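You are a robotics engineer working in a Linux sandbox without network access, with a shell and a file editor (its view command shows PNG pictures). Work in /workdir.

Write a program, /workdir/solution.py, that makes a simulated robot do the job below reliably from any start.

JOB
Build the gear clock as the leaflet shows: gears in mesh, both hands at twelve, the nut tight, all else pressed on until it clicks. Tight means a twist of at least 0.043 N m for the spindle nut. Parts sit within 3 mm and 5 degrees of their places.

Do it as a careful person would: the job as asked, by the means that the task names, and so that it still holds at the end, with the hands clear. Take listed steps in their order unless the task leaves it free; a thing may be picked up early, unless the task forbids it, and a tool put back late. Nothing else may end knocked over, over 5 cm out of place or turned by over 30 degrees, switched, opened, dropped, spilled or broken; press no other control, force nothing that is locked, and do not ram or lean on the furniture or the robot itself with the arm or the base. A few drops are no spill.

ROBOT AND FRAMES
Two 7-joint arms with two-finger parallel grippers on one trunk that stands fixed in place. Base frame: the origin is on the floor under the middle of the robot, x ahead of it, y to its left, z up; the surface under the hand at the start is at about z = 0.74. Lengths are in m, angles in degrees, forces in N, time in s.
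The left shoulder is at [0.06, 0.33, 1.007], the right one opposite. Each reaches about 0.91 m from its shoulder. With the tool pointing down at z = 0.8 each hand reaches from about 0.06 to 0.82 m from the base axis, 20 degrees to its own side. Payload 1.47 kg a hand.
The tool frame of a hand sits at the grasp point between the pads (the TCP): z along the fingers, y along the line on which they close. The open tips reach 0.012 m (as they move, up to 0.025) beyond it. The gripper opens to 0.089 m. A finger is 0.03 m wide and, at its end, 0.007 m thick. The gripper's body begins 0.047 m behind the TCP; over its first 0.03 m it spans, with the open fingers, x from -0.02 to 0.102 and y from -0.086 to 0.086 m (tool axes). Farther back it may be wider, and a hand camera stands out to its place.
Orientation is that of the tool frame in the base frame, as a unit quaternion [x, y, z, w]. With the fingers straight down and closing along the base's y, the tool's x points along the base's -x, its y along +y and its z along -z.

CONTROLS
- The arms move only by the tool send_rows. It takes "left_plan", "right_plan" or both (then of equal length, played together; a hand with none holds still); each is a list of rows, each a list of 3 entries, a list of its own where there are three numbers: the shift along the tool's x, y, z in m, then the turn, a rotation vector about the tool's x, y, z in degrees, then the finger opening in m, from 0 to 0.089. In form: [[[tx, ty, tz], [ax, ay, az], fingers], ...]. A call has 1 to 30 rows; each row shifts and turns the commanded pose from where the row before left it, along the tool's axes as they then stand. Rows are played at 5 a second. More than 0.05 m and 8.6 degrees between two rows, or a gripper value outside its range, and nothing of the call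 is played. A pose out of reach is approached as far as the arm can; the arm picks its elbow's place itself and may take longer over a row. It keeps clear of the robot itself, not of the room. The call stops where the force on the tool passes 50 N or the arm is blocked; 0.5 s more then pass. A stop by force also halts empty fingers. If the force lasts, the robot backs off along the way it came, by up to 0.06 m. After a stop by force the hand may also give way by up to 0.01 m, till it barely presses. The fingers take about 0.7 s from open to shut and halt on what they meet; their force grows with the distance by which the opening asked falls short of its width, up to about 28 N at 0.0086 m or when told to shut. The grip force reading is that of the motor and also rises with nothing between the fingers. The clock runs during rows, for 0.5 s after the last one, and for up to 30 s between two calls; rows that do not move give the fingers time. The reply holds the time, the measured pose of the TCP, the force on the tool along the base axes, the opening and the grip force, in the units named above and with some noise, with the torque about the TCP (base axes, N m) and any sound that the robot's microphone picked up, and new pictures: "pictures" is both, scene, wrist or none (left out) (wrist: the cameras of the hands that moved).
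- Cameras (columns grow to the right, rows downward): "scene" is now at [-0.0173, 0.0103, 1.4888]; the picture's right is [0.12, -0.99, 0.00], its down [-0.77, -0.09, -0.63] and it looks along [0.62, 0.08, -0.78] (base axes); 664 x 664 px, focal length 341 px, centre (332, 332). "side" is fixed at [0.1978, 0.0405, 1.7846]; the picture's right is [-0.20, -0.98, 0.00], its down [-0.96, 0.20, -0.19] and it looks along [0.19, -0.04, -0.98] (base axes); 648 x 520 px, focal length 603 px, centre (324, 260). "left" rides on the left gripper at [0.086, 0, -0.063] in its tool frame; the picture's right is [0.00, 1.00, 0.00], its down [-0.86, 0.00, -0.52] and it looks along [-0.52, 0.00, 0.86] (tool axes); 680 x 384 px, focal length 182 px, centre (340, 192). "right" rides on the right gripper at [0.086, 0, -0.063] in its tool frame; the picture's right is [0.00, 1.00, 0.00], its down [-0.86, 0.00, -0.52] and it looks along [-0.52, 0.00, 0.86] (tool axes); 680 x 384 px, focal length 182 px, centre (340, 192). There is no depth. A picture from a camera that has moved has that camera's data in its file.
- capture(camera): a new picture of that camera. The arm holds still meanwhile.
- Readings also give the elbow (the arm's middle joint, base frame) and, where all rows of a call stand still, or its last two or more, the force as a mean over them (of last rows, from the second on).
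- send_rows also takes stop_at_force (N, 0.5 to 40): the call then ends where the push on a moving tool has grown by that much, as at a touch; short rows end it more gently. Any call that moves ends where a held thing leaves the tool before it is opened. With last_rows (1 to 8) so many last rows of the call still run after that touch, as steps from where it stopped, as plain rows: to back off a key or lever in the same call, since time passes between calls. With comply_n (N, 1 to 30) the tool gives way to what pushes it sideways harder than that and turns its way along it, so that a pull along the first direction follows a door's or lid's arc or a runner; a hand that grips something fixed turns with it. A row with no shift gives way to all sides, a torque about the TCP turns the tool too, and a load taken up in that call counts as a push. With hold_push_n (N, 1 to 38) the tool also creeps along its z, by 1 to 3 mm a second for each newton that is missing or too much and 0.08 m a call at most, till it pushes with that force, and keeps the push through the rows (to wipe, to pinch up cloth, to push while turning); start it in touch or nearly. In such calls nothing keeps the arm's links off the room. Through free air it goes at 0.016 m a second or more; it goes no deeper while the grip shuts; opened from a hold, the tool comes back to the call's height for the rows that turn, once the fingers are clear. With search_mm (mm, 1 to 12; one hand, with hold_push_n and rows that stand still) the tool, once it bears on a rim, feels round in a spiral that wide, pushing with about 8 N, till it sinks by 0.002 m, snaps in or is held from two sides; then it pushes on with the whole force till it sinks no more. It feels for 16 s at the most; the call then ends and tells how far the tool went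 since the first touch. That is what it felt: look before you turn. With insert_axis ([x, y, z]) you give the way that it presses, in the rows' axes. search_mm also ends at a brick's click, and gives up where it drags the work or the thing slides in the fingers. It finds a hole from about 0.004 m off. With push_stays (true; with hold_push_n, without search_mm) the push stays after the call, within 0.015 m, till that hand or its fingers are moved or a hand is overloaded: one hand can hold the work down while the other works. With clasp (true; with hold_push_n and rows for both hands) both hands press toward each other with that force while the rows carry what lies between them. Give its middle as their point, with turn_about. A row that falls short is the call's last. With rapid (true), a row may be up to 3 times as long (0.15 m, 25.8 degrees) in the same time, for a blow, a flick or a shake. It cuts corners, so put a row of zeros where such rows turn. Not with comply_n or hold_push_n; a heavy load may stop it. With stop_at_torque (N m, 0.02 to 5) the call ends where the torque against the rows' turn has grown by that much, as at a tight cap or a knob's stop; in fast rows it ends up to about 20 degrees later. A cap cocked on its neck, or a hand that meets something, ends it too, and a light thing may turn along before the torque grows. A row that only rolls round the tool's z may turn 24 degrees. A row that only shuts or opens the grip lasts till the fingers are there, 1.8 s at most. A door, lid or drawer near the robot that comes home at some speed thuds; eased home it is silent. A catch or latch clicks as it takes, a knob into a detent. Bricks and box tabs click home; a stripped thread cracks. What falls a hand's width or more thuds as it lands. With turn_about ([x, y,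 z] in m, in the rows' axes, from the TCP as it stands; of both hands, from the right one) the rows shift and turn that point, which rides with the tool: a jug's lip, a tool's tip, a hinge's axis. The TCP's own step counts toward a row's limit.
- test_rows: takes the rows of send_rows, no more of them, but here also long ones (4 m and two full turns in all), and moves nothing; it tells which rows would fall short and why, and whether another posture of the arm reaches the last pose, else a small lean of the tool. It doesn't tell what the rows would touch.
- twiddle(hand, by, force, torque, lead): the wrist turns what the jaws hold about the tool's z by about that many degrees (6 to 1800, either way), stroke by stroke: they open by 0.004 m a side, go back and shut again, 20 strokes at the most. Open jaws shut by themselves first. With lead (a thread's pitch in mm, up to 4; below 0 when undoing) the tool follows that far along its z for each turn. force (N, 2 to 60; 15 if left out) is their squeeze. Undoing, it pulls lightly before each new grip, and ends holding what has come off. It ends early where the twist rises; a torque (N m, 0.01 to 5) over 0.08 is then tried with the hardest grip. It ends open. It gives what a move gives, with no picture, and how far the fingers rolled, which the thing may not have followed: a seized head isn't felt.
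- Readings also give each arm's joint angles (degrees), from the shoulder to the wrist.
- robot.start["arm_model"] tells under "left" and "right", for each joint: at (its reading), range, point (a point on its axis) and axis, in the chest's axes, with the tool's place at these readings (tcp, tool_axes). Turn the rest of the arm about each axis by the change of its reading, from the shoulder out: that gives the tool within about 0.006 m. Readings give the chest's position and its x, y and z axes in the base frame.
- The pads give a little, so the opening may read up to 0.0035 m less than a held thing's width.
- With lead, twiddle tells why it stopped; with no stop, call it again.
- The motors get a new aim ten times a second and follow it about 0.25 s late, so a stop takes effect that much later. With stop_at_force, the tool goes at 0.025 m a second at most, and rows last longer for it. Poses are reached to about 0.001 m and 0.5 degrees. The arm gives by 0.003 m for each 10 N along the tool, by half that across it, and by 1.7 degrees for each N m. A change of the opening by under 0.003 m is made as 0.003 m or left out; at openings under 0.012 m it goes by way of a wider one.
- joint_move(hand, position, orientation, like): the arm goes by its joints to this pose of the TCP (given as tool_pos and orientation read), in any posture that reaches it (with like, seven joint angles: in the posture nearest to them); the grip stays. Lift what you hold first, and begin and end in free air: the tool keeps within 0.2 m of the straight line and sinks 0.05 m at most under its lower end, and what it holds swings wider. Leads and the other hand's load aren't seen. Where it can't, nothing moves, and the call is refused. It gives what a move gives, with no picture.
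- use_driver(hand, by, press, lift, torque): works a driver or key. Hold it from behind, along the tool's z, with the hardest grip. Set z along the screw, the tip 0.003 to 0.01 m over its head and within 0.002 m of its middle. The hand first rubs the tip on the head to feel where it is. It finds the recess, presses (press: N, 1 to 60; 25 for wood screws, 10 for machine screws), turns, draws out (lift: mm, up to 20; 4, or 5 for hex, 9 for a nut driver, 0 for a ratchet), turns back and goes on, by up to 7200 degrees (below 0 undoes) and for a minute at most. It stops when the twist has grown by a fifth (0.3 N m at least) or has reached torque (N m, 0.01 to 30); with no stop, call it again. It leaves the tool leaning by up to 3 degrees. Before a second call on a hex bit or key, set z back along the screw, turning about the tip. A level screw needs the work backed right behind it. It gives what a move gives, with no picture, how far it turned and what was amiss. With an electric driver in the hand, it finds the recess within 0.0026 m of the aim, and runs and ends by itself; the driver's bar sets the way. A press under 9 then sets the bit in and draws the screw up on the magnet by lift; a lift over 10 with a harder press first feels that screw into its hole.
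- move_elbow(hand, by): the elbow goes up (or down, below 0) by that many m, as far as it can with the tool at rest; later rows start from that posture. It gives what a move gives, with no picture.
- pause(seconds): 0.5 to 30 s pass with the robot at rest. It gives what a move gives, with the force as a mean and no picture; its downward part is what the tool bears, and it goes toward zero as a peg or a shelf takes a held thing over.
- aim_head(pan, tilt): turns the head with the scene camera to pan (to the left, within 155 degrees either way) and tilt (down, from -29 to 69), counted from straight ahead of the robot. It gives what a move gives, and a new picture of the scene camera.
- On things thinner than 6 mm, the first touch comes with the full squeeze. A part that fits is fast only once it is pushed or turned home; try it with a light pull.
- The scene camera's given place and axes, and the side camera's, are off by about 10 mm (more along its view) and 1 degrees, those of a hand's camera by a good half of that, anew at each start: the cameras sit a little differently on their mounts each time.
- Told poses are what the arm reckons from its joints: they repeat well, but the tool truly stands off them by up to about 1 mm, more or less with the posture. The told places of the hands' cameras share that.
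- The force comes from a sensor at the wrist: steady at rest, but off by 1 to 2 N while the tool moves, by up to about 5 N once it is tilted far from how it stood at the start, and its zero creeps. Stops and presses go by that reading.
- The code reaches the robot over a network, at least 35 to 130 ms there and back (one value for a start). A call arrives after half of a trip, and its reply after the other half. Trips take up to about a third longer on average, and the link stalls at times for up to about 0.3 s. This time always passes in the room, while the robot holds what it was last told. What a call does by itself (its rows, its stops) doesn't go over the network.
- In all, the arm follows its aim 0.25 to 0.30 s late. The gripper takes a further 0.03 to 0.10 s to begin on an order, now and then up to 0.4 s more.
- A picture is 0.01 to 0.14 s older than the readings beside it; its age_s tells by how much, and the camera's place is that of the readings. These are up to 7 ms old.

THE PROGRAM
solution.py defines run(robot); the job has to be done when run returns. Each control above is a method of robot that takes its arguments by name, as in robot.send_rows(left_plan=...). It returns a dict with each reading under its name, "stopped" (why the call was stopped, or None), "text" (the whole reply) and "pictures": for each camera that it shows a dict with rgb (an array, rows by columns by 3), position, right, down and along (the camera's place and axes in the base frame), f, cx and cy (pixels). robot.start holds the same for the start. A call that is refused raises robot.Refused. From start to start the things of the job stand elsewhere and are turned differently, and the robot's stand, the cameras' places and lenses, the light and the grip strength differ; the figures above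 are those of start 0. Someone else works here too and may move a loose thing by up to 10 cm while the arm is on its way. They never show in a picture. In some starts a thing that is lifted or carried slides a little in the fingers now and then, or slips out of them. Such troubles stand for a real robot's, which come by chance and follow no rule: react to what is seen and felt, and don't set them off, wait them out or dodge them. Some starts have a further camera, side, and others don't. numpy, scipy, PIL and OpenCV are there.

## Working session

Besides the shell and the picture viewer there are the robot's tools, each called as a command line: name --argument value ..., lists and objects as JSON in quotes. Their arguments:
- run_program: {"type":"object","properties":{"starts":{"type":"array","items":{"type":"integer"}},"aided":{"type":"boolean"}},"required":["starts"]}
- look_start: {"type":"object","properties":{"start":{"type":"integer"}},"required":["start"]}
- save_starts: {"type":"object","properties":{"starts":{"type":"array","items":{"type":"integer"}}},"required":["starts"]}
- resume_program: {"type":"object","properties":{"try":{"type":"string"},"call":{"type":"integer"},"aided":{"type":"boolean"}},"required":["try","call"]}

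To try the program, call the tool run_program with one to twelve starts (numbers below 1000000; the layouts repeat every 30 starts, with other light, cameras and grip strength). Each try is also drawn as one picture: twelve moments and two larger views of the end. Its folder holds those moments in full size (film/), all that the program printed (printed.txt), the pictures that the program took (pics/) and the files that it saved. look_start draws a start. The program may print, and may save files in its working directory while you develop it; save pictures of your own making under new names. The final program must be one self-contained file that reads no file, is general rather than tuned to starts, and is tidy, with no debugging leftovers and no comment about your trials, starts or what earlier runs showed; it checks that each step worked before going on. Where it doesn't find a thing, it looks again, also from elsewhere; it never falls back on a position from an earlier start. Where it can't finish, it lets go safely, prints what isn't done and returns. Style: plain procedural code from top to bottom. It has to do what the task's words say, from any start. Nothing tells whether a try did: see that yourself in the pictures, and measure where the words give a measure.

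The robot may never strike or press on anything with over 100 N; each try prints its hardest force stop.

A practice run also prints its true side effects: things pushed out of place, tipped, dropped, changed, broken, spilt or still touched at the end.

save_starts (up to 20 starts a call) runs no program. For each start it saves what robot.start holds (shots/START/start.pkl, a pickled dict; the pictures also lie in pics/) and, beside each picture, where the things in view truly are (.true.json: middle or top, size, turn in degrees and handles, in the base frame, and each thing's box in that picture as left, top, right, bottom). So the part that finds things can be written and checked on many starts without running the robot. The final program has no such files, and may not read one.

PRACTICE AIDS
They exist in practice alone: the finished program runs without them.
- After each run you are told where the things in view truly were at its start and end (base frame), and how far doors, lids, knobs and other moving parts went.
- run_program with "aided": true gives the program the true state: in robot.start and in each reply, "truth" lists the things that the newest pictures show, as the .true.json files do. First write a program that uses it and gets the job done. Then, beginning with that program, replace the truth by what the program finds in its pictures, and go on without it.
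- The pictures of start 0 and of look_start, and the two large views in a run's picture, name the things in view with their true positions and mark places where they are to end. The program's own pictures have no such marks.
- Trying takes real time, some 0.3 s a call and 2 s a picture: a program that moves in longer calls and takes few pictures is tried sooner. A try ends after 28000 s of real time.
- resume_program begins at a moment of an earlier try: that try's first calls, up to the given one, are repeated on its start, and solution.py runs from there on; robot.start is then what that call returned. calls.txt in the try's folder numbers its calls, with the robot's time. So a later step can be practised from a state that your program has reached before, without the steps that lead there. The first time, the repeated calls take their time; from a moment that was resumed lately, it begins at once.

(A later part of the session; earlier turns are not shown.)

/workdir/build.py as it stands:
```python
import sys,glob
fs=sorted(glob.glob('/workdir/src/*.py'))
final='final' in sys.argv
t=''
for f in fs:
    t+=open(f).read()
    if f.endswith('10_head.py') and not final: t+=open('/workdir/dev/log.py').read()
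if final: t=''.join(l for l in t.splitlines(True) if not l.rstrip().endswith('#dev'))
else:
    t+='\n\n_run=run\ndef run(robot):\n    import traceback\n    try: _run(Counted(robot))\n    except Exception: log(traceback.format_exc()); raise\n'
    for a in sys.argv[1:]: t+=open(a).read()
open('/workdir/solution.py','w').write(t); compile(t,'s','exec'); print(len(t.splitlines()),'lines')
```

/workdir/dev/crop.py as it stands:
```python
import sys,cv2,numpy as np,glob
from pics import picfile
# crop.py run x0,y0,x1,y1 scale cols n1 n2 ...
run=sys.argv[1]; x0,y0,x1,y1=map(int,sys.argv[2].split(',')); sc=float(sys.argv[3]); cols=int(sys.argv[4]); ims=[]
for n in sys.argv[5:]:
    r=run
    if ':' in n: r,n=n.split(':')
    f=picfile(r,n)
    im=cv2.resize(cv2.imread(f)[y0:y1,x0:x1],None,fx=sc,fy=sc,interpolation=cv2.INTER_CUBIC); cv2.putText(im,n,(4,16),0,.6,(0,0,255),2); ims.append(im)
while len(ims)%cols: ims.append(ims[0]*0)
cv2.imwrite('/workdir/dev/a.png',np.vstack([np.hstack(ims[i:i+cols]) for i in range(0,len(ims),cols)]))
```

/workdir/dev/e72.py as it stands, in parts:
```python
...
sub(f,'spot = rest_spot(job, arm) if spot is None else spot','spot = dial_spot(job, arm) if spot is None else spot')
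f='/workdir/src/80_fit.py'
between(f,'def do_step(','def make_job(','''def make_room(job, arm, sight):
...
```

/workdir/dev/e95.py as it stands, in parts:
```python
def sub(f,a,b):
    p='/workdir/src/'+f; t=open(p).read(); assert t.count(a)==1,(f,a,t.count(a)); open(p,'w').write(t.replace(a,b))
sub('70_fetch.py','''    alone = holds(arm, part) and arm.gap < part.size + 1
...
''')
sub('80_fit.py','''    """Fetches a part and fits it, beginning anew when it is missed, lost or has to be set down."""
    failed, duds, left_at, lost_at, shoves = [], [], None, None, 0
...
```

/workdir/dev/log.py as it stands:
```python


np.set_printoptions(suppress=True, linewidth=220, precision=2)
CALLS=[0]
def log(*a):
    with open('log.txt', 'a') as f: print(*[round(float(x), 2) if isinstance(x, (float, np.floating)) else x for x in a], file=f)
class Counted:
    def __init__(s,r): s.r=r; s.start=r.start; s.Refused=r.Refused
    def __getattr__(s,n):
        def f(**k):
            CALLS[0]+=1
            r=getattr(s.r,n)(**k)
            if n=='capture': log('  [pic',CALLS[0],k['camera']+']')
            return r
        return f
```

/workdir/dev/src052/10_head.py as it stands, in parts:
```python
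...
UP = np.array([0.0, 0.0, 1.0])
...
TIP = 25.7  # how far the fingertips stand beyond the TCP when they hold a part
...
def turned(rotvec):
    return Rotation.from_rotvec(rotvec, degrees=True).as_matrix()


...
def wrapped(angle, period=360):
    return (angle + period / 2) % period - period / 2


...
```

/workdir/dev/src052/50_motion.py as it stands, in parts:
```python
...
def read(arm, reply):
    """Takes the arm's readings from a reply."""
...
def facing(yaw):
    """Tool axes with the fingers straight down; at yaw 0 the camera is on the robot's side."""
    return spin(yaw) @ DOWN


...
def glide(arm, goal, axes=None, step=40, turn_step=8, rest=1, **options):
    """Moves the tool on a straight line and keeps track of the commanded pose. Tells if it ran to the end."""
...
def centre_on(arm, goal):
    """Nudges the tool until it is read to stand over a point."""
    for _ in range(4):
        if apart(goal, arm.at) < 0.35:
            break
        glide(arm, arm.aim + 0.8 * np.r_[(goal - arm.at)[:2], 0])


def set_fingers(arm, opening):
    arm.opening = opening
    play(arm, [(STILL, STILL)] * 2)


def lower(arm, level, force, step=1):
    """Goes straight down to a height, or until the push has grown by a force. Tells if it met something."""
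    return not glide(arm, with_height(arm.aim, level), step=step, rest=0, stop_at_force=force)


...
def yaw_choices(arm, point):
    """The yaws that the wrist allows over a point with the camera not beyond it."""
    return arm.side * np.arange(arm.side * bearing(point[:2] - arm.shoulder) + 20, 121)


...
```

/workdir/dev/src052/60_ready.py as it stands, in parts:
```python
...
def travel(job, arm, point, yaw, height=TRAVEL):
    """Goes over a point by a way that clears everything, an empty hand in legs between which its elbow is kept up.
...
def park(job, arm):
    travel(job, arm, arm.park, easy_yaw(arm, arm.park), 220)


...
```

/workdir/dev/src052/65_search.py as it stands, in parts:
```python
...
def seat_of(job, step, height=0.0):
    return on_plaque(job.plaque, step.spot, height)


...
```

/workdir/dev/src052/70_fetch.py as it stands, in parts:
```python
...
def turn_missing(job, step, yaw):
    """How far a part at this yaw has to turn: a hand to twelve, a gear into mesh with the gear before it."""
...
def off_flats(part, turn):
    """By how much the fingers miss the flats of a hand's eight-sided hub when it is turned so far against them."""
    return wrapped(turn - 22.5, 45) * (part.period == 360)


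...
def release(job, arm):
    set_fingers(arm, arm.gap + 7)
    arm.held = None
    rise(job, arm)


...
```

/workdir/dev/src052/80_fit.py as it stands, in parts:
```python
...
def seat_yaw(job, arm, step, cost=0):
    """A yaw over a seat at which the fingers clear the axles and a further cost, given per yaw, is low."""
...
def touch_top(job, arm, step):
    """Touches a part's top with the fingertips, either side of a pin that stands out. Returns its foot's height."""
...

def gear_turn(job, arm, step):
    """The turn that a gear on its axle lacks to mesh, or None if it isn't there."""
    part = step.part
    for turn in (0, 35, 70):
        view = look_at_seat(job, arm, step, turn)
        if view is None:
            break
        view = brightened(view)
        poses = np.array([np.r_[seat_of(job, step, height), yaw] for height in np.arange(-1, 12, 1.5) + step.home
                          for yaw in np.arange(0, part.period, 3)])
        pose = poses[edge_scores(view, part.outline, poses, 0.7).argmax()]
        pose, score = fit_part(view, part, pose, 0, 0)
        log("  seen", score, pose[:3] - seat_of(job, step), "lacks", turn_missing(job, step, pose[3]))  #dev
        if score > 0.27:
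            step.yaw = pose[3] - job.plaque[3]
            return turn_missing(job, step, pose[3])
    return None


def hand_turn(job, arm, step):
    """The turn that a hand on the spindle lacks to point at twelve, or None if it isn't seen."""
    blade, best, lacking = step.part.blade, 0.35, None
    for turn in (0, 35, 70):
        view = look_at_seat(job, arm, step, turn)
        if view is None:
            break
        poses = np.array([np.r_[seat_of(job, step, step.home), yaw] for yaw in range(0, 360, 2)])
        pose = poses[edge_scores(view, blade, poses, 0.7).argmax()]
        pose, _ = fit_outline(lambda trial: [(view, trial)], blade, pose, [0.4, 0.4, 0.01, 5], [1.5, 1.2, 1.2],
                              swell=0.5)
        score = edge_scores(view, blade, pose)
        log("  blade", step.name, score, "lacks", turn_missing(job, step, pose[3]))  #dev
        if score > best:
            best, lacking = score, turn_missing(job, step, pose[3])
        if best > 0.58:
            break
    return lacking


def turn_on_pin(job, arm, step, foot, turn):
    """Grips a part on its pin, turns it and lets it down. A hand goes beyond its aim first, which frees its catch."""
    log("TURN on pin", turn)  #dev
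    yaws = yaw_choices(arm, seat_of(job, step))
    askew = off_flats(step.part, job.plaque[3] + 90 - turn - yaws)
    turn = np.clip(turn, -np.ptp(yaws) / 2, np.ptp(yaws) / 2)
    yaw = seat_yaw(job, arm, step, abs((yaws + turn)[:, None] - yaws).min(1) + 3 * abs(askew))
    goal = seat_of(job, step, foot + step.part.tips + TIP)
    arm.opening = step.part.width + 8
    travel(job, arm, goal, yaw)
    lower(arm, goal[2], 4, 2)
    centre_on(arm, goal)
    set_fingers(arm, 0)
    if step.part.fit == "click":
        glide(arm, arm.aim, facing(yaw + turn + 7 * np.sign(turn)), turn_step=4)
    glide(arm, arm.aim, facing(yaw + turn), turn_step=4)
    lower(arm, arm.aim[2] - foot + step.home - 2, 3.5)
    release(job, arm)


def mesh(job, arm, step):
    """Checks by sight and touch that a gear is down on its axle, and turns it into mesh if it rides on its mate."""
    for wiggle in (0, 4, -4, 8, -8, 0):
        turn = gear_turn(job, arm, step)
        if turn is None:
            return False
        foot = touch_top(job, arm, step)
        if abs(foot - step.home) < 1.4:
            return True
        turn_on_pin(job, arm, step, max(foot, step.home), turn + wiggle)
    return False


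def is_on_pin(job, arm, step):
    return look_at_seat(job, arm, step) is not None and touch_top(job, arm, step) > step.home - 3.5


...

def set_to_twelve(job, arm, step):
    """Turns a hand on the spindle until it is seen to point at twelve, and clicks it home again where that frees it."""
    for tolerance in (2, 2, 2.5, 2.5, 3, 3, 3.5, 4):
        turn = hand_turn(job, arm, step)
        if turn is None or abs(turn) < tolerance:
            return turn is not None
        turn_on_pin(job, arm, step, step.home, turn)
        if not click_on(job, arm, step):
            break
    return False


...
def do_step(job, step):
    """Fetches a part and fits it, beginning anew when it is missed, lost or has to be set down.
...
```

```bash
cd /workdir && cat > dev/e96.py <<'E'
def sub(f,a,b):
    p='/workdir/src/'+f; t=open(p).read(); assert t.count(a)==1,(f,a,t.count(a)); open(p,'w').write(t.replace(a,b))
sub('80_fit.py','''def gear_turn(job, arm, step):
    """The turn that a gear on its axle lacks to mesh, or None if it isn't there."""''','''def see_gear(job, arm, step):
    """The pose of a gear on its axle, or None if it isn't there."""''')
sub('80_fit.py','''            step.yaw = pose[3] - job.plaque[3]
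            return turn_missing(job, step, pose[3])
''','''            step.yaw = pose[3] - job.plaque[3]
            return pose
''')
sub('80_fit.py','''    for wiggle in (0, 4, -4, 8, -8, 0):
        turn = gear_turn(job, arm, step)
        if turn is None:
            return False
        foot = touch_top(job, arm, step)
        if abs(foot - step.home) < 1.4:
            return True
        turn_on_pin(job, arm, step, max(foot, step.home), turn + wiggle)
''','''    for attempt, wiggle in enumerate((0, 4, -4, 8, -8, 0)):
        pose = see_gear(job, arm, step)
        if pose is None:
            return False
        looks_high = pose[2] > job.plaque[2] + step.home + 3
        foot = touch_top(job, arm, step)
        if -2 < foot - step.home < (0.5 if looks_high else 1.0) + 0.1 * attempt:
            return True
        turn_on_pin(job, arm, step, max(foot, step.home), turn_missing(job, step, pose[3]) + wiggle)
''')
E
python3 dev/e96.py; grep -n "gear_turn" src/*.py; awk '/^=====/{n++} n==2' runs/053_start90/log.txt | grep "pic\|seen" | tail -3
cat > dev/b_mesh.py <<'E'
def body(job):
    job.steps[0].yaw=YAW0
    s=job.steps[1]; s.done=mesh(job,job.arm,s); log('RESULT mesh',s.done)
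    for s in job.steps[2:6]:
        log("=====", s.name, "call", CALLS[0]); s.done=do_step(job,s)
    park(job,job.arm)
_r=refind_plaque
E
cat > dev/b_mesh.py <<'E'
def body(job):
    see_gear(job,job.arm,job.steps[0])
    s=job.steps[1]; s.done=mesh(job,job.arm,s); log('RESULT mesh',s.done)
    for s in job.steps[2:6]:
        log("=====", s.name, "call", CALLS[0]); s.done=do_step(job,s)
    park(job,job.arm)
E
```

```text
  [pic 123 left]
  [pic 133 left]
  seen 0.44 [ 0.87 -0.1   4.7 ] lacks 12.28
```

```bash
cd /workdir && python3 dev/res.py 053_start90 133 dev/b_mesh.py
```

```text
1847 lines
step 1 left [418.2, 85.17, 758.68, 174.06]
```

resume_program --try "053_start90" --call 133

```text
start 90: the program ran to its end; ended at 509 s after 217 calls; force stops 0; side effects: none; picture: runs/055_start90/film.png
truly, at the start (base frame, m): clock plaque middle [0.419, 0.086, 0.764], turned 174.0 degrees; brass gear middle [0.368, 0.277, 0.752], turned 22.0 degrees; silver gear middle [0.366, 0.357, 0.752], turned -13.0 degrees; copper gear middle [0.448, 0.359, 0.752], turned 8.0 degrees; black gear middle [0.45, 0.277, 0.752], turned -20.0 degrees; red axle cap middle [0.35, 0.427, 0.752], turned -90.0 degrees; red axle cap middle [0.396, 0.427, 0.752], turned -90.0 degrees; red axle cap middle [0.442, 0.427, 0.752], turned -90.0 degrees; red axle cap middle [0.488, 0.427, 0.752], turned -90.0 degrees; hour pearl middle [0.366, -0.136, 0.753], turned -97.0 degrees; hour pearl middle [0.36, -0.188, 0.753], turned -97.0 degrees; hour pearl middle [0.354, -0.239, 0.753], turned -97.0 degrees; hour pearl middle [0.348, -0.291, 0.753], turned -97.0 degrees; cream rose stud middle [0.413, -0.196, 0.756], turned -97.0 degrees; pink rose stud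 middle [0.4, -0.311, 0.756], turned -97.0 degrees; brown rose stud middle [0.42, -0.138, 0.756], turned -97.0 degrees
truly, at the end (base frame, m): clock plaque middle [0.419, 0.086, 0.764], turned 174.0 degrees; brass gear middle [0.373, 0.052, 0.766], turned -20.0 degrees; silver gear middle [0.337, 0.07, 0.768], turned -60.0 degrees; copper gear middle [0.344, 0.108, 0.766], turned -33.0 degrees; black gear middle [0.379, 0.116, 0.766], turned -47.0 degrees; red axle cap middle [0.35, 0.427, 0.752], turned -90.0 degrees; red axle cap middle [0.396, 0.427, 0.752], turned -90.0 degrees; red axle cap middle [0.336, 0.07, 0.78], turned -144.0 degrees; red axle cap middle [0.373, 0.052, 0.779], turned -143.0 degrees; hour pearl middle [0.366, -0.136, 0.753], turned -97.0 degrees; hour pearl middle [0.36, -0.188, 0.753], turned -97.0 degrees; hour pearl middle [0.354, -0.239, 0.753], turned -97.0 degrees; hour pearl middle [0.348, -0.291, 0.753], turned -97.0 degrees; cream rose stud middle [0.413, -0.196, 0.756], turned -97.0 degrees; pink rose stud middle [0.4, -0.311, 0.756], turned -97.0 degrees; brown rose stud middle [0.42, -0.138, 0.756], turned -97.0 degrees
```

```bash
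cd /workdir && grep "=====\|seen\|touch\|sunk\|pressed\|!!\|TURN\|RESULT mesh\|pic" runs/055_start90/log.txt | cut -c1-120 | head -60; cat dev/pics.py
```

```text
  [pic 135 left]
  seen 0.5 [ 0.48 -0.05  1.7 ] lacks 0.0
  [pic 137 left]
  seen 0.43 [0.78 0.08 4.7 ] lacks 11.39
  touch: foot 2.53 gap 10.0 False
TURN on pin 11.39
  [pic 150 left]
  seen 0.47 [1.15 0.03 3.2 ] lacks 8.54
  touch: foot 2.27 gap 10.4 False
RESULT mesh True
===== copper gear call 154
  [pic 158 left]
  [pic 160 left]
  [pic 171 left]
  sunk -0.31 foot 20.61 xy err [-0.58 -0.45]
  sunk 19.09 foot 1.21 xy err [-0.19  0.52]
  [pic 187 left]
  seen 0.56 [-0.14 -0.42  1.7 ] lacks 2.07
  touch: foot 0.8 gap 10.0 False
===== black gear call 190
  [pic 194 left]
  [pic 196 left]
  [pic 207 left]
  sunk 1.58 foot 18.72 xy err [0.25 0.39]
  sunk -0.12 foot 20.42 xy err [-0.92 -0.08]
  sunk 19.88 foot 0.42 xy err [0.35 0.49]
  [pic 229 left]
  seen 0.47 [-0.2  -0.28  1.7 ] lacks 2.45
  touch: foot 1.01 gap 10.0 False
===== cap call 233
  [pic 237 left]
  [pic 239 left]
  [pic 250 left]
  sunk 4.72 foot 15.58 xy err [0.35 0.75]
  [pic 259 left]
  touch: foot 15.83 gap 0.0 False
   !! snap None
  pressed [-1.9  1.3  9. ] foot 14.53 True
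===== cap call 268
  [pic 272 left]
  [pic 274 left]
  [pic 285 left]
  sunk 0.09 foot 20.21 xy err [ 0.75 -0.99]
  sunk 4.29 foot 16.01 xy err [-0.36  0.4 ]
  [pic 301 left]
  touch: foot 16.26 gap 0.0 False
   !! snap None
  pressed [-2.8  1.4 17.6] foot 14.46 True
   !! pop None
  [pic 317 left]
  touch: foot 15.85 gap 0.0 False
   !! snap None
  pressed [-1.1  2.  16.6] foot 14.35 True
   !! pop None
  [pic 334 left]
  touch: foot 16.08 gap 0.0 False
   !! snap None
  pressed [-3.   2.  18.1] foot 14.48 True
import glob,re
def picfile(run,n):
    """file of the picture that the log names [pic n ...]"""
    tags=re.findall(r'\[pic (\d+) (\w+)\]',open(f'/workdir/runs/{run}/log.txt').read())
    cam=[c for k,c in tags if int(k)==int(n)][0]; same=[int(k) for k,c in tags if c==cam]
    fs=sorted((f for f in glob.glob(f'/workdir/runs/{run}/pics/*_{cam}.png') if '/000_' not in f),key=lambda f:int(f.split('/')[-1].split('_')[0]))
    return fs[same.index(int(n))]
```

```bash
cd /workdir/dev && python3 crop.py 055_start90 280,170,380,260 8 2 137 150 187 229
```

```text
(no output)
```

View /workdir/dev/a.png

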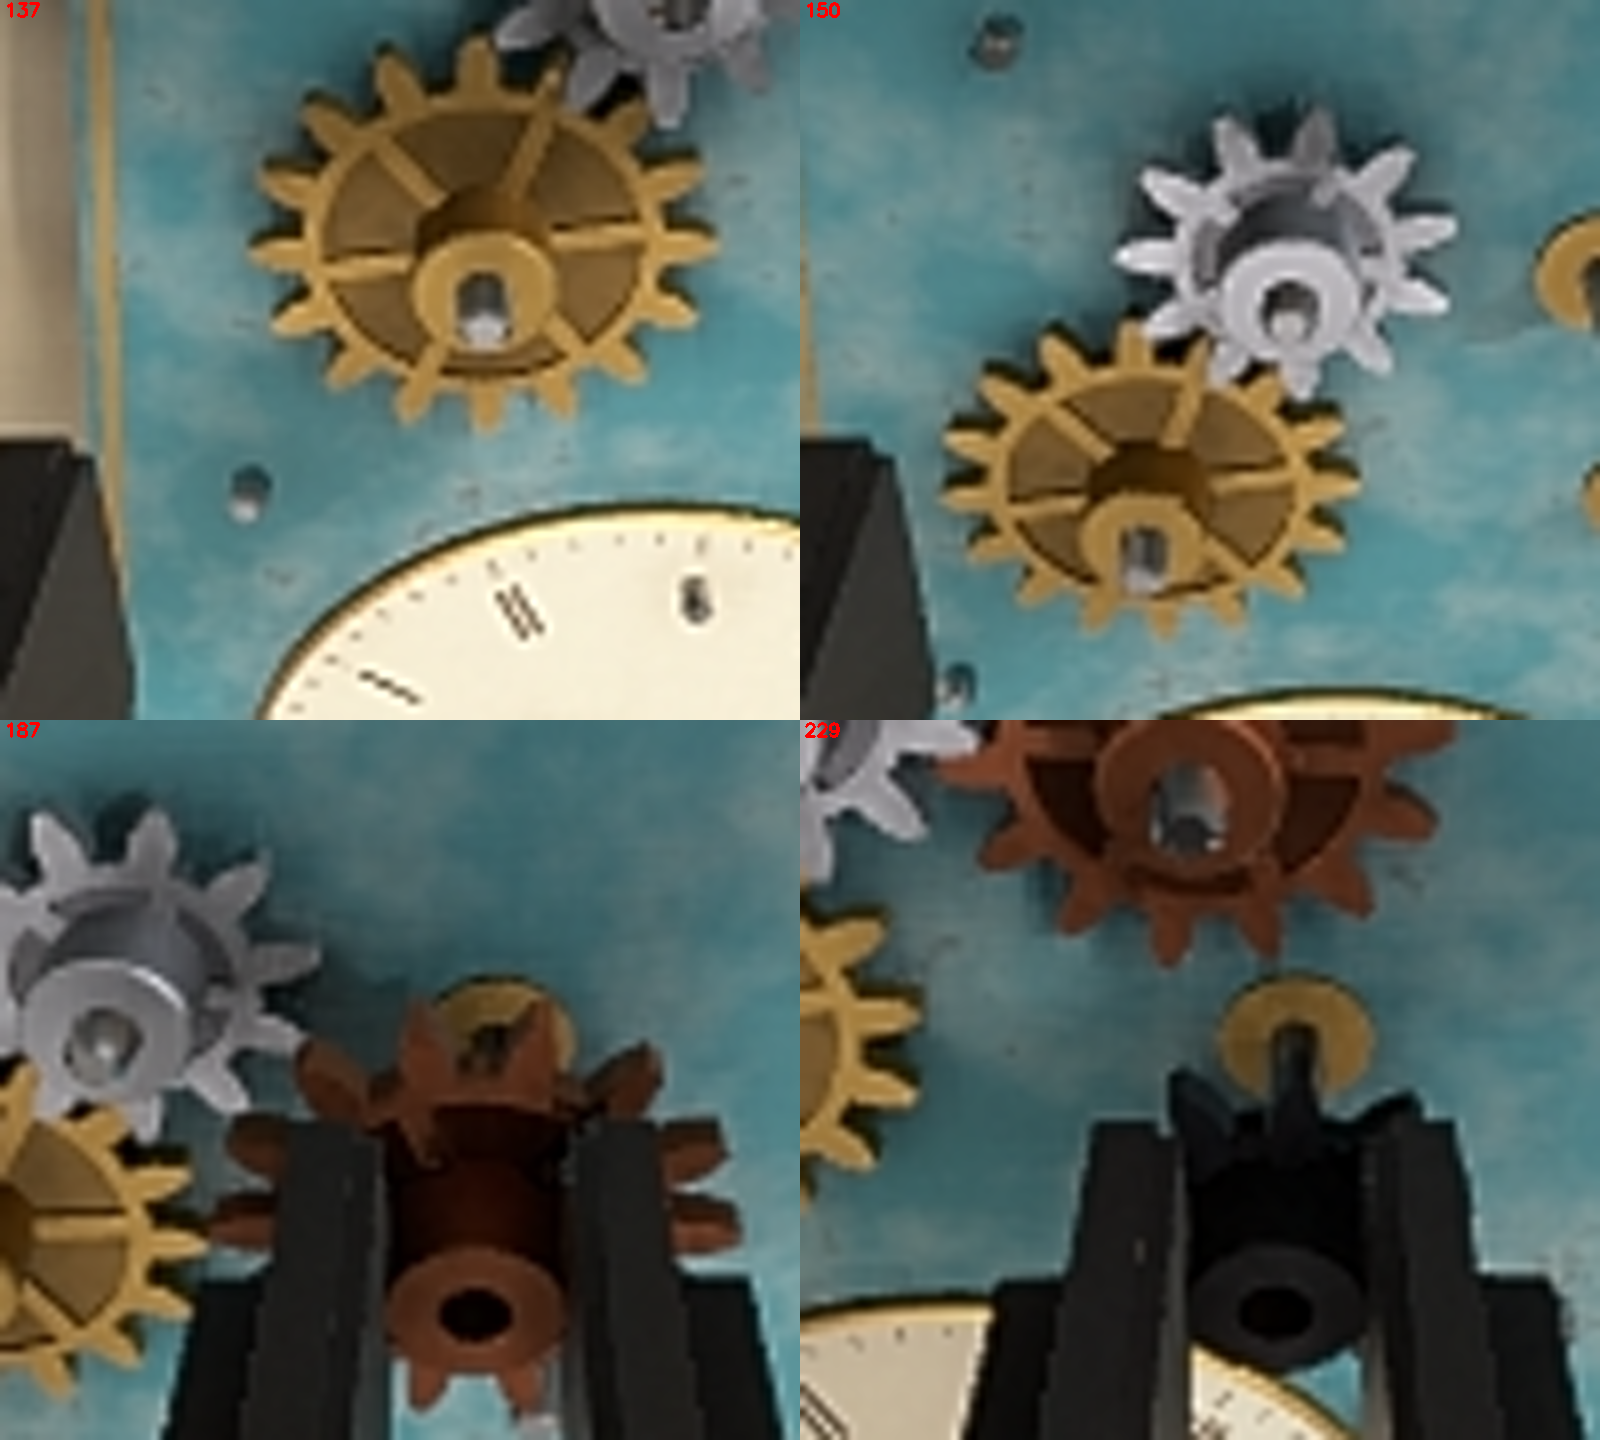

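```bash
cd /workdir && cat > dev/e97.py <<'E'
import re
p='/workdir/src/80_fit.py'; t=open(p).read()
def sub(a,b):
    global t
    assert t.count(a)==1,(a,t.count(a)); t=t.replace(a,b)
sub('''def see_gear(job, arm, step):
    """The pose of a gear on its axle, or None if it isn't there."""''','''def see_gear(job, arm, step):
    """Tells if a gear is seen on its axle, and notes how it is turned."""''')
sub('''            step.yaw = pose[3] - job.plaque[3]
            return pose
    return None
''','''            step.yaw = pose[3] - job.plaque[3]
            return True
    return False
''')
a=t.index('def turn_on_pin'); b=t.index('def is_on_pin')
t=t[:a]+'''def grip_on_pin(job, arm, step, foot, yaw):
    goal = seat_of(job, step, foot + step.part.tips + TIP)
    arm.opening = step.part.width + 8
    travel(job, arm, goal, yaw)
    lower(arm, goal[2], 4, 2)
    centre_on(arm, goal)
    set_fingers(arm, 0)


def set_down_turned(arm, clear, yaw):
    """Lifts the held gear to a point, turns it and lets it down. Returns the height at which the TCP stops."""
    glide(arm, clear, step=2)
    glide(arm, clear, facing(yaw), turn_step=5)
    lower(arm, clear[2] - 9, 3.5)
    return arm.at[2]


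def feel_into_mesh(job, arm, step, foot):
    """Tries a gear on its axle at four turns within a tooth, and leaves it at the one where it sinks deepest."""
    yaws = yaw_choices(arm, seat_of(job, step))
    middle = seat_yaw(job, arm, step, 6 * (abs(yaws - yaws.mean()) > np.ptp(yaws) / 2 - 12))
    yaws = middle + step.part.period * np.array([-3, -1, 1, 3]) / 8
    grip_on_pin(job, arm, step, foot, yaws[0])
    clear = arm.aim + max(step.home + 5.5 - foot, 2) * UP
    levels = [set_down_turned(arm, clear, yaw) for yaw in yaws]
    last = set_down_turned(arm, clear, yaws[np.argmin(levels)])  #dev
    log("FEEL mesh", np.array(levels + [last]) - job.plaque[2] - step.part.tips - TIP, arm.gap)  #dev
    set_down_turned(arm, clear, yaws[np.argmin(levels)])
    release(job, arm)


def mesh(job, arm, step):
    """Checks by sight and touch that a gear is down on its axle, and feels it into mesh if it may ride on its mate."""
    for limit in (0.45 if step.mate else 1, 0.9, 1.1, 1.3):
        if not see_gear(job, arm, step):
            return False
        foot = touch_top(job, arm, step)
        if -2 < foot - step.home < limit:
            return True
        feel_into_mesh(job, arm, step, max(foot, step.home))
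    return False


'''+t[b:]
sub('''    last = set_down_turned(arm, clear, yaws[np.argmin(levels)])  #dev
    log("FEEL mesh", np.array(levels + [last]) - job.plaque[2] - step.part.tips - TIP, arm.gap)  #dev
    set_down_turned(arm, clear, yaws[np.argmin(levels)])
''','''    set_down_turned(arm, clear, yaws[np.argmin(levels)])
    log("FEEL mesh", np.array(levels + [arm.at[2]]) - job.plaque[2] - step.part.tips - TIP, arm.gap)  #dev
''')
sub('''def set_to_twelve(job, arm, step):''','''def turn_hand(job, arm, step, turn):
    """Grips a hand on the spindle by its flats and turns it, at first beyond its aim, which frees its catch."""
    log("TURN on pin", turn)  #dev
    yaws = yaw_choices(arm, seat_of(job, step))
    askew = off_flats(step.part, job.plaque[3] + 90 - turn - yaws)
    turn = np.clip(turn, -np.ptp(yaws) / 2, np.ptp(yaws) / 2)
    yaw = seat_yaw(job, arm, step, abs((yaws + turn)[:, None] - yaws).min(1) + 3 * abs(askew))
    grip_on_pin(job, arm, step, step.home, yaw)
    glide(arm, arm.aim, facing(yaw + turn + 7 * np.sign(turn)), turn_step=4)
    glide(arm, arm.aim, facing(yaw + turn), turn_step=4)
    lower(arm, arm.aim[2] - 2, 3.5)
    release(job, arm)


def set_to_twelve(job, arm, step):''')
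sub('turn_on_pin(job, arm, step, step.home, turn)','turn_hand(job, arm, step, turn)')
t=t.replace('hand_turn(','see_hand(')
open(p,'w').write(t)
E
python3 dev/e97.py; grep -n "turn_on_pin\|hand_turn" src/*.py dev/log.py dev/x_tort*.py; python3 dev/res.py 053_start90 133 dev/b_mesh.py
```

```text
1869 lines
step 1 left [418.2, 85.17, 758.68, 174.06]
```

resume_program --try "053_start90" --call 133

```text
start 90: the program ran to its end; ended at 560 s after 237 calls; force stops 0; side effects: none; picture: runs/056_start90/film.png
truly, at the start (base frame, m): clock plaque middle [0.419, 0.086, 0.764], turned 174.0 degrees; brass gear middle [0.368, 0.277, 0.752], turned 22.0 degrees; silver gear middle [0.366, 0.357, 0.752], turned -13.0 degrees; copper gear middle [0.448, 0.359, 0.752], turned 8.0 degrees; black gear middle [0.45, 0.277, 0.752], turned -20.0 degrees; red axle cap middle [0.35, 0.427, 0.752], turned -90.0 degrees; red axle cap middle [0.396, 0.427, 0.752], turned -90.0 degrees; red axle cap middle [0.442, 0.427, 0.752], turned -90.0 degrees; red axle cap middle [0.488, 0.427, 0.752], turned -90.0 degrees; hour pearl middle [0.366, -0.136, 0.753], turned -97.0 degrees; hour pearl middle [0.36, -0.188, 0.753], turned -97.0 degrees; hour pearl middle [0.354, -0.239, 0.753], turned -97.0 degrees; hour pearl middle [0.348, -0.291, 0.753], turned -97.0 degrees; cream rose stud middle [0.413, -0.196, 0.756], turned -97.0 degrees; pink rose stud middle [0.4, -0.311, 0.756], turned -97.0 degrees; brown rose stud middle [0.42, -0.138, 0.756], turned -97.0 degrees
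truly, at the end (base frame, m): clock plaque middle [0.419, 0.086, 0.764], turned 174.0 degrees; brass gear middle [0.374, 0.052, 0.766], turned -22.0 degrees; silver gear middle [0.337, 0.07, 0.766], turned -53.0 degrees; copper gear middle [0.343, 0.108, 0.766], turned -63.0 degrees; black gear middle [0.379, 0.117, 0.766], turned -45.0 degrees; red axle cap middle [0.35, 0.427, 0.752], turned -90.0 degrees; red axle cap middle [0.396, 0.427, 0.752], turned -90.0 degrees; red axle cap middle [0.336, 0.07, 0.779], turned -139.0 degrees; red axle cap middle [0.373, 0.052, 0.779], turned -151.0 degrees; hour pearl middle [0.366, -0.136, 0.753], turned -97.0 degrees; hour pearl middle [0.36, -0.188, 0.753], turned -97.0 degrees; hour pearl middle [0.354, -0.239, 0.753], turned -97.0 degrees; hour pearl middle [0.348, -0.291, 0.753], turned -97.0 degrees; cream rose stud middle [0.413, -0.196, 0.756], turned -97.0 degrees; pink rose stud middle [0.4, -0.311, 0.756], turned -97.0 degrees; brown rose stud middle [0.42, -0.138, 0.756], turned -97.0 degrees
```

```bash
cd /workdir && grep "=====\|seen\|touch\|sunk\|pressed\|!!\|FEEL\|RESULT mesh" runs/056_start90/log.txt | cut -c1-120 | head -60; cat > dev/x_tortm.py <<'E'
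# gears are put on with a deliberate phase error; only gears and caps are built
_tm=turn_missing; ERR={}
def turn_missing(job,step,yaw):
    t=_tm(job,step,yaw)
    if step.mate is None or ERR.get('off'): return t
    rng=np.random.default_rng(int(job.centre[0]*10)+int(step.spot[1]+100)); return wrapped(t+step.part.period*rng.uniform(.26,.74),step.part.period)
_sg=see_gear
def see_gear(job,arm,step):
    ERR['off']=1
    try: return _sg(job,arm,step)
    finally: ERR['off']=0
def body(job):
    for s in job.steps[:8]:
        log("=====", s.name, "call", CALLS[0]); s.done=do_step(job,s)
        if not s.done: log("STEP failed"); break
build=body
E
python3 build.py dev/x_tortm.py
```

```text
  seen 0.5 [ 0.47 -0.06  1.7 ] lacks 0.0
  seen 0.46 [0.67 0.06 4.7 ] lacks 11.45
  touch: foot 2.47 gap 10.0 False
FEEL mesh [2.77 0.87 1.07 3.07 1.07] 16.0
  seen 0.47 [0.19 0.02 1.7 ] lacks 3.32
  touch: foot 0.62 gap 10.0 False
RESULT mesh True
===== copper gear call 170
   !! None stopped in row 13 (left hand): the held thing left the tool; the commanded pose is now the measured one
  sunk 19.78 foot 0.52 xy err [0.38 0.06]
  seen 0.57 [-0.34 -0.3   1.7 ] lacks 0.48
  touch: foot 0.96 gap 10.9 False
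===== black gear call 230
  sunk 0.01 foot 20.29 xy err [ 0.98 -0.87]
  sunk -0.09 foot 20.39 xy err [-0.62 -0.04]
  sunk 19.61 foot 0.69 xy err [0.51 0.81]
  seen 0.47 [-0.01 -0.31  1.7 ] lacks 4.56
  touch: foot 1.02 gap 10.9 False
===== cap call 274
  sunk 5.09 foot 15.21 xy err [0.28 0.83]
  touch: foot 16.02 gap 0.0 False
   !! snap None
  pressed [-1.1  1.   9.2] foot 14.42 True
===== cap call 308
  sunk 0.24 foot 20.06 xy err [ 0.2  -0.98]
  sunk 0.64 foot 19.66 xy err [-0.1  -0.18]
  sunk 2.04 foot 18.26 xy err [0.49 0.73]
  sunk 5.14 foot 15.16 xy err [0.29 0.92]
  touch: foot 15.65 gap 0.0 False
   !! snap None
  pressed [-0.4  0.9  8.8] foot 14.25 True
1865 lines
```

run_program --starts '[101,102,103,104,105,106,120]'

```text
start 101: the program ran to its end; ended at 609 s after 416 calls; force stops 0; side effects: none; picture: runs/057_start101/film.png
truly, at the start (base frame, m): clock plaque middle [0.59, 0.063, 0.764], turned 163.0 degrees; brass gear middle [0.503, 0.268, 0.752], turned 30.0 degrees; silver gear middle [0.49, 0.347, 0.752], turned -5.0 degrees; copper gear middle [0.571, 0.36, 0.752], turned 16.0 degrees; black gear middle [0.584, 0.28, 0.752], turned -12.0 degrees; red axle cap middle [0.464, 0.414, 0.752], turned -82.0 degrees; red axle cap middle [0.51, 0.42, 0.752], turned -82.0 degrees; red axle cap middle [0.555, 0.427, 0.752], turned -82.0 degrees; red axle cap middle [0.601, 0.433, 0.752], turned -82.0 degrees; hour pearl middle [0.472, -0.17, 0.753], turned -76.0 degrees; hour pearl middle [0.484, -0.221, 0.753], turned -76.0 degrees; hour pearl middle [0.496, -0.271, 0.753], turned -76.0 degrees; hour pearl middle [0.509, -0.322, 0.753], turned -76.0 degrees; cream rose stud middle [0.537, -0.21, 0.756], turned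 -76.0 degrees; pink rose stud middle [0.564, -0.323, 0.756], turned -76.0 degrees; brown rose stud middle [0.523, -0.153, 0.756], turned -76.0 degrees
truly, at the end (base frame, m): clock plaque middle [0.569, 0.065, 0.764], turned 161.0 degrees; brass gear middle [0.517, 0.043, 0.766], turned 9.0 degrees; silver gear middle [0.485, 0.069, 0.766], turned 8.0 degrees; copper gear middle [0.5, 0.104, 0.766], turned 0.0 degrees; black gear middle [0.537, 0.104, 0.766], turned -21.0 degrees; red axle cap middle [0.501, 0.104, 0.779], turned -123.0 degrees; red axle cap middle [0.537, 0.104, 0.78], turned -121.0 degrees; red axle cap middle [0.485, 0.069, 0.779], turned -124.0 degrees; red axle cap middle [0.517, 0.043, 0.78], turned -123.0 degrees; hour pearl middle [0.472, -0.17, 0.753], turned -76.0 degrees; hour pearl middle [0.484, -0.221, 0.753], turned -76.0 degrees; hour pearl middle [0.496, -0.271, 0.753], turned -76.0 degrees; hour pearl middle [0.509, -0.322, 0.753], turned -76.0 degrees; cream rose stud middle [0.537, -0.21, 0.756], turned -76.0 degrees; pink rose stud middle [0.564, -0.323, 0.756], turned -76.0 degrees; brown rose stud middle [0.523, -0.153, 0.756], turned -76.0 degrees
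Not done: pearl, pearl, pearl, pearl, hour hand, minute hand, nut, cream rose, pink rose, brown rose, teal rose

start 102: the program ran to its end; ended at 834 s after 587 calls; force stops 0; side effects: none; picture: runs/057_start102/film.png
truly, at the start (base frame, m): clock plaque middle [0.391, 0.073, 0.764], turned -86.0 degrees; brass gear middle [0.318, 0.277, 0.752], turned 22.0 degrees; silver gear middle [0.316, 0.357, 0.752], turned -13.0 degrees; copper gear middle [0.398, 0.359, 0.752], turned 8.0 degrees; black gear middle [0.4, 0.277, 0.752], turned -20.0 degrees; red axle cap middle [0.3, 0.427, 0.752], turned -90.0 degrees; red axle cap middle [0.346, 0.427, 0.752], turned -90.0 degrees; red axle cap middle [0.392, 0.427, 0.752], turned -90.0 degrees; red axle cap middle [0.438, 0.427, 0.752], turned -90.0 degrees; hour pearl middle [0.293, -0.149, 0.753], turned -85.0 degrees; hour pearl middle [0.297, -0.201, 0.753], turned -85.0 degrees; hour pearl middle [0.301, -0.253, 0.753], turned -85.0 degrees; hour pearl middle [0.305, -0.305, 0.753], turned -85.0 degrees; cream rose stud middle [0.351, -0.199, 0.756], turned -85.0 degrees; pink rose stud middle [0.36, -0.314, 0.756], turned -85.0 degrees; brown rose stud middle [0.346, -0.141, 0.756], turned -85.0 degrees
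truly, at the end (base frame, m): clock plaque middle [0.33, 0.066, 0.764], turned -86.0 degrees; brass gear middle [0.37, 0.027, 0.766], turned -22.0 degrees; silver gear middle [0.36, -0.013, 0.766], turned -58.0 degrees; copper gear middle [0.321, -0.012, 0.766], turned -10.0 degrees; black gear middle [0.306, 0.022, 0.766], turned -23.0 degrees; red axle cap middle [0.359, -0.012, 0.779], turned -160.0 degrees; red axle cap middle [0.321, -0.012, 0.779], turned -148.0 degrees; red axle cap middle [0.37, 0.027, 0.779], turned -144.0 degrees; red axle cap middle [0.306, 0.022, 0.779], turned -148.0 degrees; hour pearl middle [0.293, -0.149, 0.753], turned -85.0 degrees; hour pearl middle [0.297, -0.201, 0.753], turned -85.0 degrees; hour pearl middle [0.301, -0.253, 0.753], turned -85.0 degrees; hour pearl middle [0.305, -0.305, 0.753], turned -85.0 degrees; cream rose stud middle [0.351, -0.199, 0.756], turned -85.0 degrees; pink rose stud middle [0.36, -0.314, 0.756], turned -85.0 degrees; brown rose stud middle [0.346, -0.141, 0.756], turned -85.0 degrees
Not done: pearl, pearl, pearl, pearl, hour hand, minute hand, nut, cream rose, pink rose, brown rose, teal rose

start 103: the program ran to its end; ended at 789 s after 514 calls; force stops 0; side effects: none; picture: runs/057_start103/film.png
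truly, at the start (base frame, m): clock plaque middle [0.601, -0.024, 0.764], turned -88.0 degrees; brass gear middle [0.518, 0.177, 0.752], turned 22.0 degrees; silver gear middle [0.516, 0.257, 0.752], turned -13.0 degrees; copper gear middle [0.598, 0.259, 0.752], turned 8.0 degrees; black gear middle [0.6, 0.177, 0.752], turned -20.0 degrees; red axle cap middle [0.5, 0.327, 0.752], turned -90.0 degrees; red axle cap middle [0.546, 0.327, 0.752], turned -90.0 degrees; red axle cap middle [0.592, 0.327, 0.752], turned -90.0 degrees; red axle cap middle [0.638, 0.327, 0.752], turned -90.0 degrees; hour pearl middle [0.525, -0.234, 0.753], turned -99.0 degrees; hour pearl middle [0.517, -0.286, 0.753], turned -99.0 degrees; hour pearl middle [0.508, -0.337, 0.753], turned -99.0 degrees; hour pearl middle [0.499, -0.388, 0.753], turned -99.0 degrees; cream rose stud middle [0.569, -0.296, 0.756], turned -99.0 degrees; pink rose stud middle [0.55, -0.411, 0.756], turned -99.0 degrees; brown rose stud middle [0.579, -0.239, 0.756], turned -99.0 degrees
truly, at the end (base frame, m): clock plaque middle [0.601, -0.025, 0.764], turned -88.0 degrees; brass gear middle [0.641, -0.065, 0.766], turned 9.0 degrees; silver gear middle [0.629, -0.104, 0.766], turned -11.0 degrees; copper gear middle [0.59, -0.103, 0.766], turned 1.0 degrees; black gear middle [0.576, -0.069, 0.766], turned -6.0 degrees; red axle cap middle [0.576, -0.069, 0.779], turned -124.0 degrees; red axle cap middle [0.628, -0.104, 0.779], turned -97.0 degrees; red axle cap middle [0.59, -0.103, 0.779], turned -127.0 degrees; red axle cap middle [0.641, -0.066, 0.78], turned -117.0 degrees; hour pearl middle [0.525, -0.234, 0.753], turned -99.0 degrees; hour pearl middle [0.517, -0.286, 0.753], turned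 -99.0 degrees; hour pearl middle [0.508, -0.337, 0.753], turned -99.0 degrees; hour pearl middle [0.499, -0.388, 0.753], turned -99.0 degrees; cream rose stud middle [0.569, -0.296, 0.756], turned -99.0 degrees; pink rose stud middle [0.55, -0.411, 0.756], turned -99.0 degrees; brown rose stud middle [0.579, -0.239, 0.756], turned -99.0 degrees
Not done: pearl, pearl, pearl, pearl, hour hand, minute hand, nut, cream rose, pink rose, brown rose, teal rose

start 104: the program ran to its end; ended at 652 s after 439 calls; force stops 0; side effects: none; picture: runs/057_start104/film.png
truly, at the start (base frame, m): clock plaque middle [0.489, -0.069, 0.764], turned 15.0 degrees; brass gear middle [0.418, 0.127, 0.752], turned 22.0 degrees; silver gear middle [0.416, 0.207, 0.752], turned -13.0 degrees; copper gear middle [0.498, 0.209, 0.752], turned 8.0 degrees; black gear middle [0.5, 0.127, 0.752], turned -20.0 degrees; red axle cap middle [0.4, 0.277, 0.752], turned -90.0 degrees; red axle cap middle [0.446, 0.277, 0.752], turned -90.0 degrees; red axle cap middle [0.492, 0.277, 0.752], turned -90.0 degrees; red axle cap middle [0.538, 0.277, 0.752], turned -90.0 degrees; hour pearl middle [0.409, -0.286, 0.753], turned -96.0 degrees; hour pearl middle [0.404, -0.337, 0.753], turned -96.0 degrees; hour pearl middle [0.399, -0.389, 0.753], turned -96.0 degrees; hour pearl middle [0.394, -0.441, 0.753], turned -96.0 degrees; cream rose stud middle [0.457, -0.344, 0.756], turned -96.0 degrees; pink rose stud middle [0.446, -0.46, 0.756], turned -96.0 degrees; brown rose stud middle [0.463, -0.287, 0.756], turned -96.0 degrees
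truly, at the end (base frame, m): clock plaque middle [0.423, -0.078, 0.764], turned 17.0 degrees; brass gear middle [0.452, -0.03, 0.766], turned 23.0 degrees; silver gear middle [0.493, -0.032, 0.766], turned -4.0 degrees; copper gear middle [0.501, -0.069, 0.766], turned -20.0 degrees; black gear middle [0.471, -0.091, 0.766], turned 22.0 degrees; red axle cap middle [0.472, -0.091, 0.78], turned -129.0 degrees; red axle cap middle [0.501, -0.069, 0.779], turned -118.0 degrees; red axle cap middle [0.493, -0.032, 0.779], turned -123.0 degrees; red axle cap middle [0.452, -0.029, 0.779], turned -123.0 degrees; hour pearl middle [0.409, -0.286, 0.753], turned -96.0 degrees; hour pearl middle [0.404, -0.337, 0.753], turned -96.0 degrees; hour pearl middle [0.399, -0.389, 0.753], turned -96.0 degrees; hour pearl middle [0.394, -0.441, 0.753], turned -96.0 degrees; cream rose stud middle [0.457, -0.344, 0.756], turned -96.0 degrees; pink rose stud middle [0.446, -0.46, 0.756], turned -96.0 degrees; brown rose stud middle [0.463, -0.287, 0.756], turned -96.0 degrees
Not done: pearl, pearl, pearl, pearl, hour hand, minute hand, nut, cream rose, pink rose, brown rose, teal rose

start 105: the program ran to its end; ended at 750 s after 487 calls; force stops 0; side effects: none; picture: runs/057_start105/film.png
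truly, at the start (base frame, m): clock plaque middle [0.492, -0.035, 0.764], turned -91.0 degrees; brass gear middle [0.363, 0.176, 0.752], turned 19.0 degrees; silver gear middle [0.365, 0.256, 0.752], turned -16.0 degrees; copper gear middle [0.447, 0.254, 0.752], turned 5.0 degrees; black gear middle [0.445, 0.172, 0.752], turned -23.0 degrees; red axle cap middle [0.352, 0.327, 0.752], turned -93.0 degrees; red axle cap middle [0.398, 0.324, 0.752], turned -93.0 degrees; red axle cap middle [0.444, 0.322, 0.752], turned -93.0 degrees; red axle cap middle [0.49, 0.32, 0.752], turned -93.0 degrees; hour pearl middle [0.355, -0.24, 0.753], turned -94.0 degrees; hour pearl middle [0.352, -0.292, 0.753], turned -94.0 degrees; hour pearl middle [0.348, -0.344, 0.753], turned -94.0 degrees; hour pearl middle [0.345, -0.396, 0.753], turned -94.0 degrees; cream rose stud middle [0.405, -0.297, 0.756], turned -94.0 degrees; pink rose stud middle [0.397, -0.413, 0.756], turned -94.0 degrees; brown rose stud middle [0.409, -0.239, 0.756], turned -94.0 degrees
truly, at the end (base frame, m): clock plaque middle [0.418, -0.052, 0.764], turned -91.0 degrees; brass gear middle [0.455, -0.095, 0.766], turned 1.0 degrees; silver gear middle [0.441, -0.133, 0.766], turned -49.0 degrees; copper gear middle [0.402, -0.129, 0.766], turned 4.0 degrees; black gear middle [0.39, -0.095, 0.766], turned -18.0 degrees; red axle cap middle [0.39, -0.095, 0.779], turned -125.0 degrees; red axle cap middle [0.402, -0.129, 0.779], turned -130.0 degrees; red axle cap middle [0.44, -0.133, 0.779], turned -140.0 degrees; red axle cap middle [0.455, -0.095, 0.78], turned -122.0 degrees; hour pearl middle [0.355, -0.24, 0.753], turned -94.0 degrees; hour pearl middle [0.352, -0.292, 0.753], turned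 -94.0 degrees; hour pearl middle [0.348, -0.344, 0.753], turned -94.0 degrees; hour pearl middle [0.345, -0.396, 0.753], turned -94.0 degrees; cream rose stud middle [0.405, -0.297, 0.756], turned -94.0 degrees; pink rose stud middle [0.397, -0.413, 0.756], turned -94.0 degrees; brown rose stud middle [0.409, -0.239, 0.756], turned -94.0 degrees
Not done: pearl, pearl, pearl, pearl, hour hand, minute hand, nut, cream rose, pink rose, brown rose, teal rose

start 106: the program ran to its end; ended at 888 s after 551 calls; force stops 0; side effects: none; picture: runs/057_start106/film.png
truly, at the start (base frame, m): clock plaque middle [0.571, -0.087, 0.764], turned -90.0 degrees; brass gear middle [0.464, 0.128, 0.752], turned 23.0 degrees; silver gear middle [0.461, 0.208, 0.752], turned -12.0 degrees; copper gear middle [0.543, 0.211, 0.752], turned 9.0 degrees; black gear middle [0.546, 0.129, 0.752], turned -19.0 degrees; red axle cap middle [0.444, 0.278, 0.752], turned -89.0 degrees; red axle cap middle [0.49, 0.278, 0.752], turned -89.0 degrees; red axle cap middle [0.536, 0.279, 0.752], turned -89.0 degrees; red axle cap middle [0.582, 0.279, 0.752], turned -89.0 degrees; hour pearl middle [0.457, -0.292, 0.753], turned -95.0 degrees; hour pearl middle [0.452, -0.343, 0.753], turned -95.0 degrees; hour pearl middle [0.448, -0.395, 0.753], turned -95.0 degrees; hour pearl middle [0.443, -0.447, 0.753], turned -95.0 degrees; cream rose stud middle [0.506, -0.35, 0.756], turned -95.0 degrees; pink rose stud middle [0.495, -0.465, 0.756], turned -95.0 degrees; brown rose stud middle [0.511, -0.292, 0.756], turned -95.0 degrees
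truly, at the end (base frame, m): clock plaque middle [0.571, -0.087, 0.764], turned -90.0 degrees; brass gear middle [0.609, -0.128, 0.766], turned 0.0 degrees; silver gear middle [0.596, -0.167, 0.766], turned -3.0 degrees; copper gear middle [0.557, -0.164, 0.766], turned -60.0 degrees; black gear middle [0.545, -0.13, 0.766], turned 1.0 degrees; red axle cap middle [0.544, -0.13, 0.779], turned -127.0 degrees; red axle cap middle [0.557, -0.164, 0.779], turned -129.0 degrees; red axle cap middle [0.595, -0.167, 0.779], turned -109.0 degrees; red axle cap middle [0.609, -0.128, 0.779], turned -109.0 degrees; hour pearl middle [0.457, -0.292, 0.753], turned -95.0 degrees; hour pearl middle [0.452, -0.343, 0.753], turned -95.0 degrees; hour pearl middle [0.448, -0.395, 0.753], turned -95.0 degrees; hour pearl middle [0.443, -0.447, 0.753], turned -95.0 degrees; cream rose stud middle [0.506, -0.35, 0.756], turned -95.0 degrees; pink rose stud middle [0.495, -0.465, 0.756], turned -95.0 degrees; brown rose stud middle [0.511, -0.292, 0.756], turned -95.0 degrees
Not done: pearl, pearl, pearl, pearl, hour hand, minute hand, nut, cream rose, pink rose, brown rose, teal rose

start 120: the program ran to its end; ended at 1076 s after 786 calls; force stops 0; side effects: none; picture: runs/057_start120/film.png
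truly, at the start (base frame, m): clock plaque middle [0.419, 0.086, 0.764], turned 174.0 degrees; brass gear middle [0.368, 0.277, 0.752], turned 22.0 degrees; silver gear middle [0.366, 0.357, 0.752], turned -13.0 degrees; copper gear middle [0.448, 0.359, 0.752], turned 8.0 degrees; black gear middle [0.45, 0.277, 0.752], turned -20.0 degrees; red axle cap middle [0.35, 0.427, 0.752], turned -90.0 degrees; red axle cap middle [0.396, 0.427, 0.752], turned -90.0 degrees; red axle cap middle [0.442, 0.427, 0.752], turned -90.0 degrees; red axle cap middle [0.488, 0.427, 0.752], turned -90.0 degrees; hour pearl middle [0.366, -0.136, 0.753], turned -97.0 degrees; hour pearl middle [0.36, -0.188, 0.753], turned -97.0 degrees; hour pearl middle [0.354, -0.239, 0.753], turned -97.0 degrees; hour pearl middle [0.348, -0.291, 0.753], turned -97.0 degrees; cream rose stud middle [0.413, -0.196, 0.756], turned -97.0 degrees; pink rose stud middle [0.4, -0.311, 0.756], turned -97.0 degrees; brown rose stud middle [0.42, -0.138, 0.756], turned -97.0 degrees
truly, at the end (base frame, m): clock plaque middle [0.419, 0.085, 0.764], turned 175.0 degrees; brass gear middle [0.373, 0.051, 0.766], turned -21.0 degrees; silver gear middle [0.336, 0.068, 0.766], turned -85.0 degrees; copper gear middle [0.343, 0.106, 0.766], turned -30.0 degrees; black gear middle [0.379, 0.115, 0.766], turned -11.0 degrees; red axle cap middle [0.379, 0.115, 0.779], turned -151.0 degrees; red axle cap middle [0.343, 0.106, 0.779], turned -134.0 degrees; red axle cap middle [0.336, 0.069, 0.78], turned -129.0 degrees; red axle cap middle [0.373, 0.051, 0.779], turned -149.0 degrees; hour pearl middle [0.366, -0.136, 0.753], turned -97.0 degrees; hour pearl middle [0.36, -0.188, 0.753], turned -97.0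 degrees; hour pearl middle [0.354, -0.239, 0.753], turned -97.0 degrees; hour pearl middle [0.348, -0.291, 0.753], turned -97.0 degrees; cream rose stud middle [0.413, -0.196, 0.756], turned -97.0 degrees; pink rose stud middle [0.4, -0.311, 0.756], turned -97.0 degrees; brown rose stud middle [0.42, -0.138, 0.756], turned -97.0 degrees
Not done: pearl, pearl, pearl, pearl, hour hand, minute hand, nut, cream rose, pink rose, brown rose, teal rose
```

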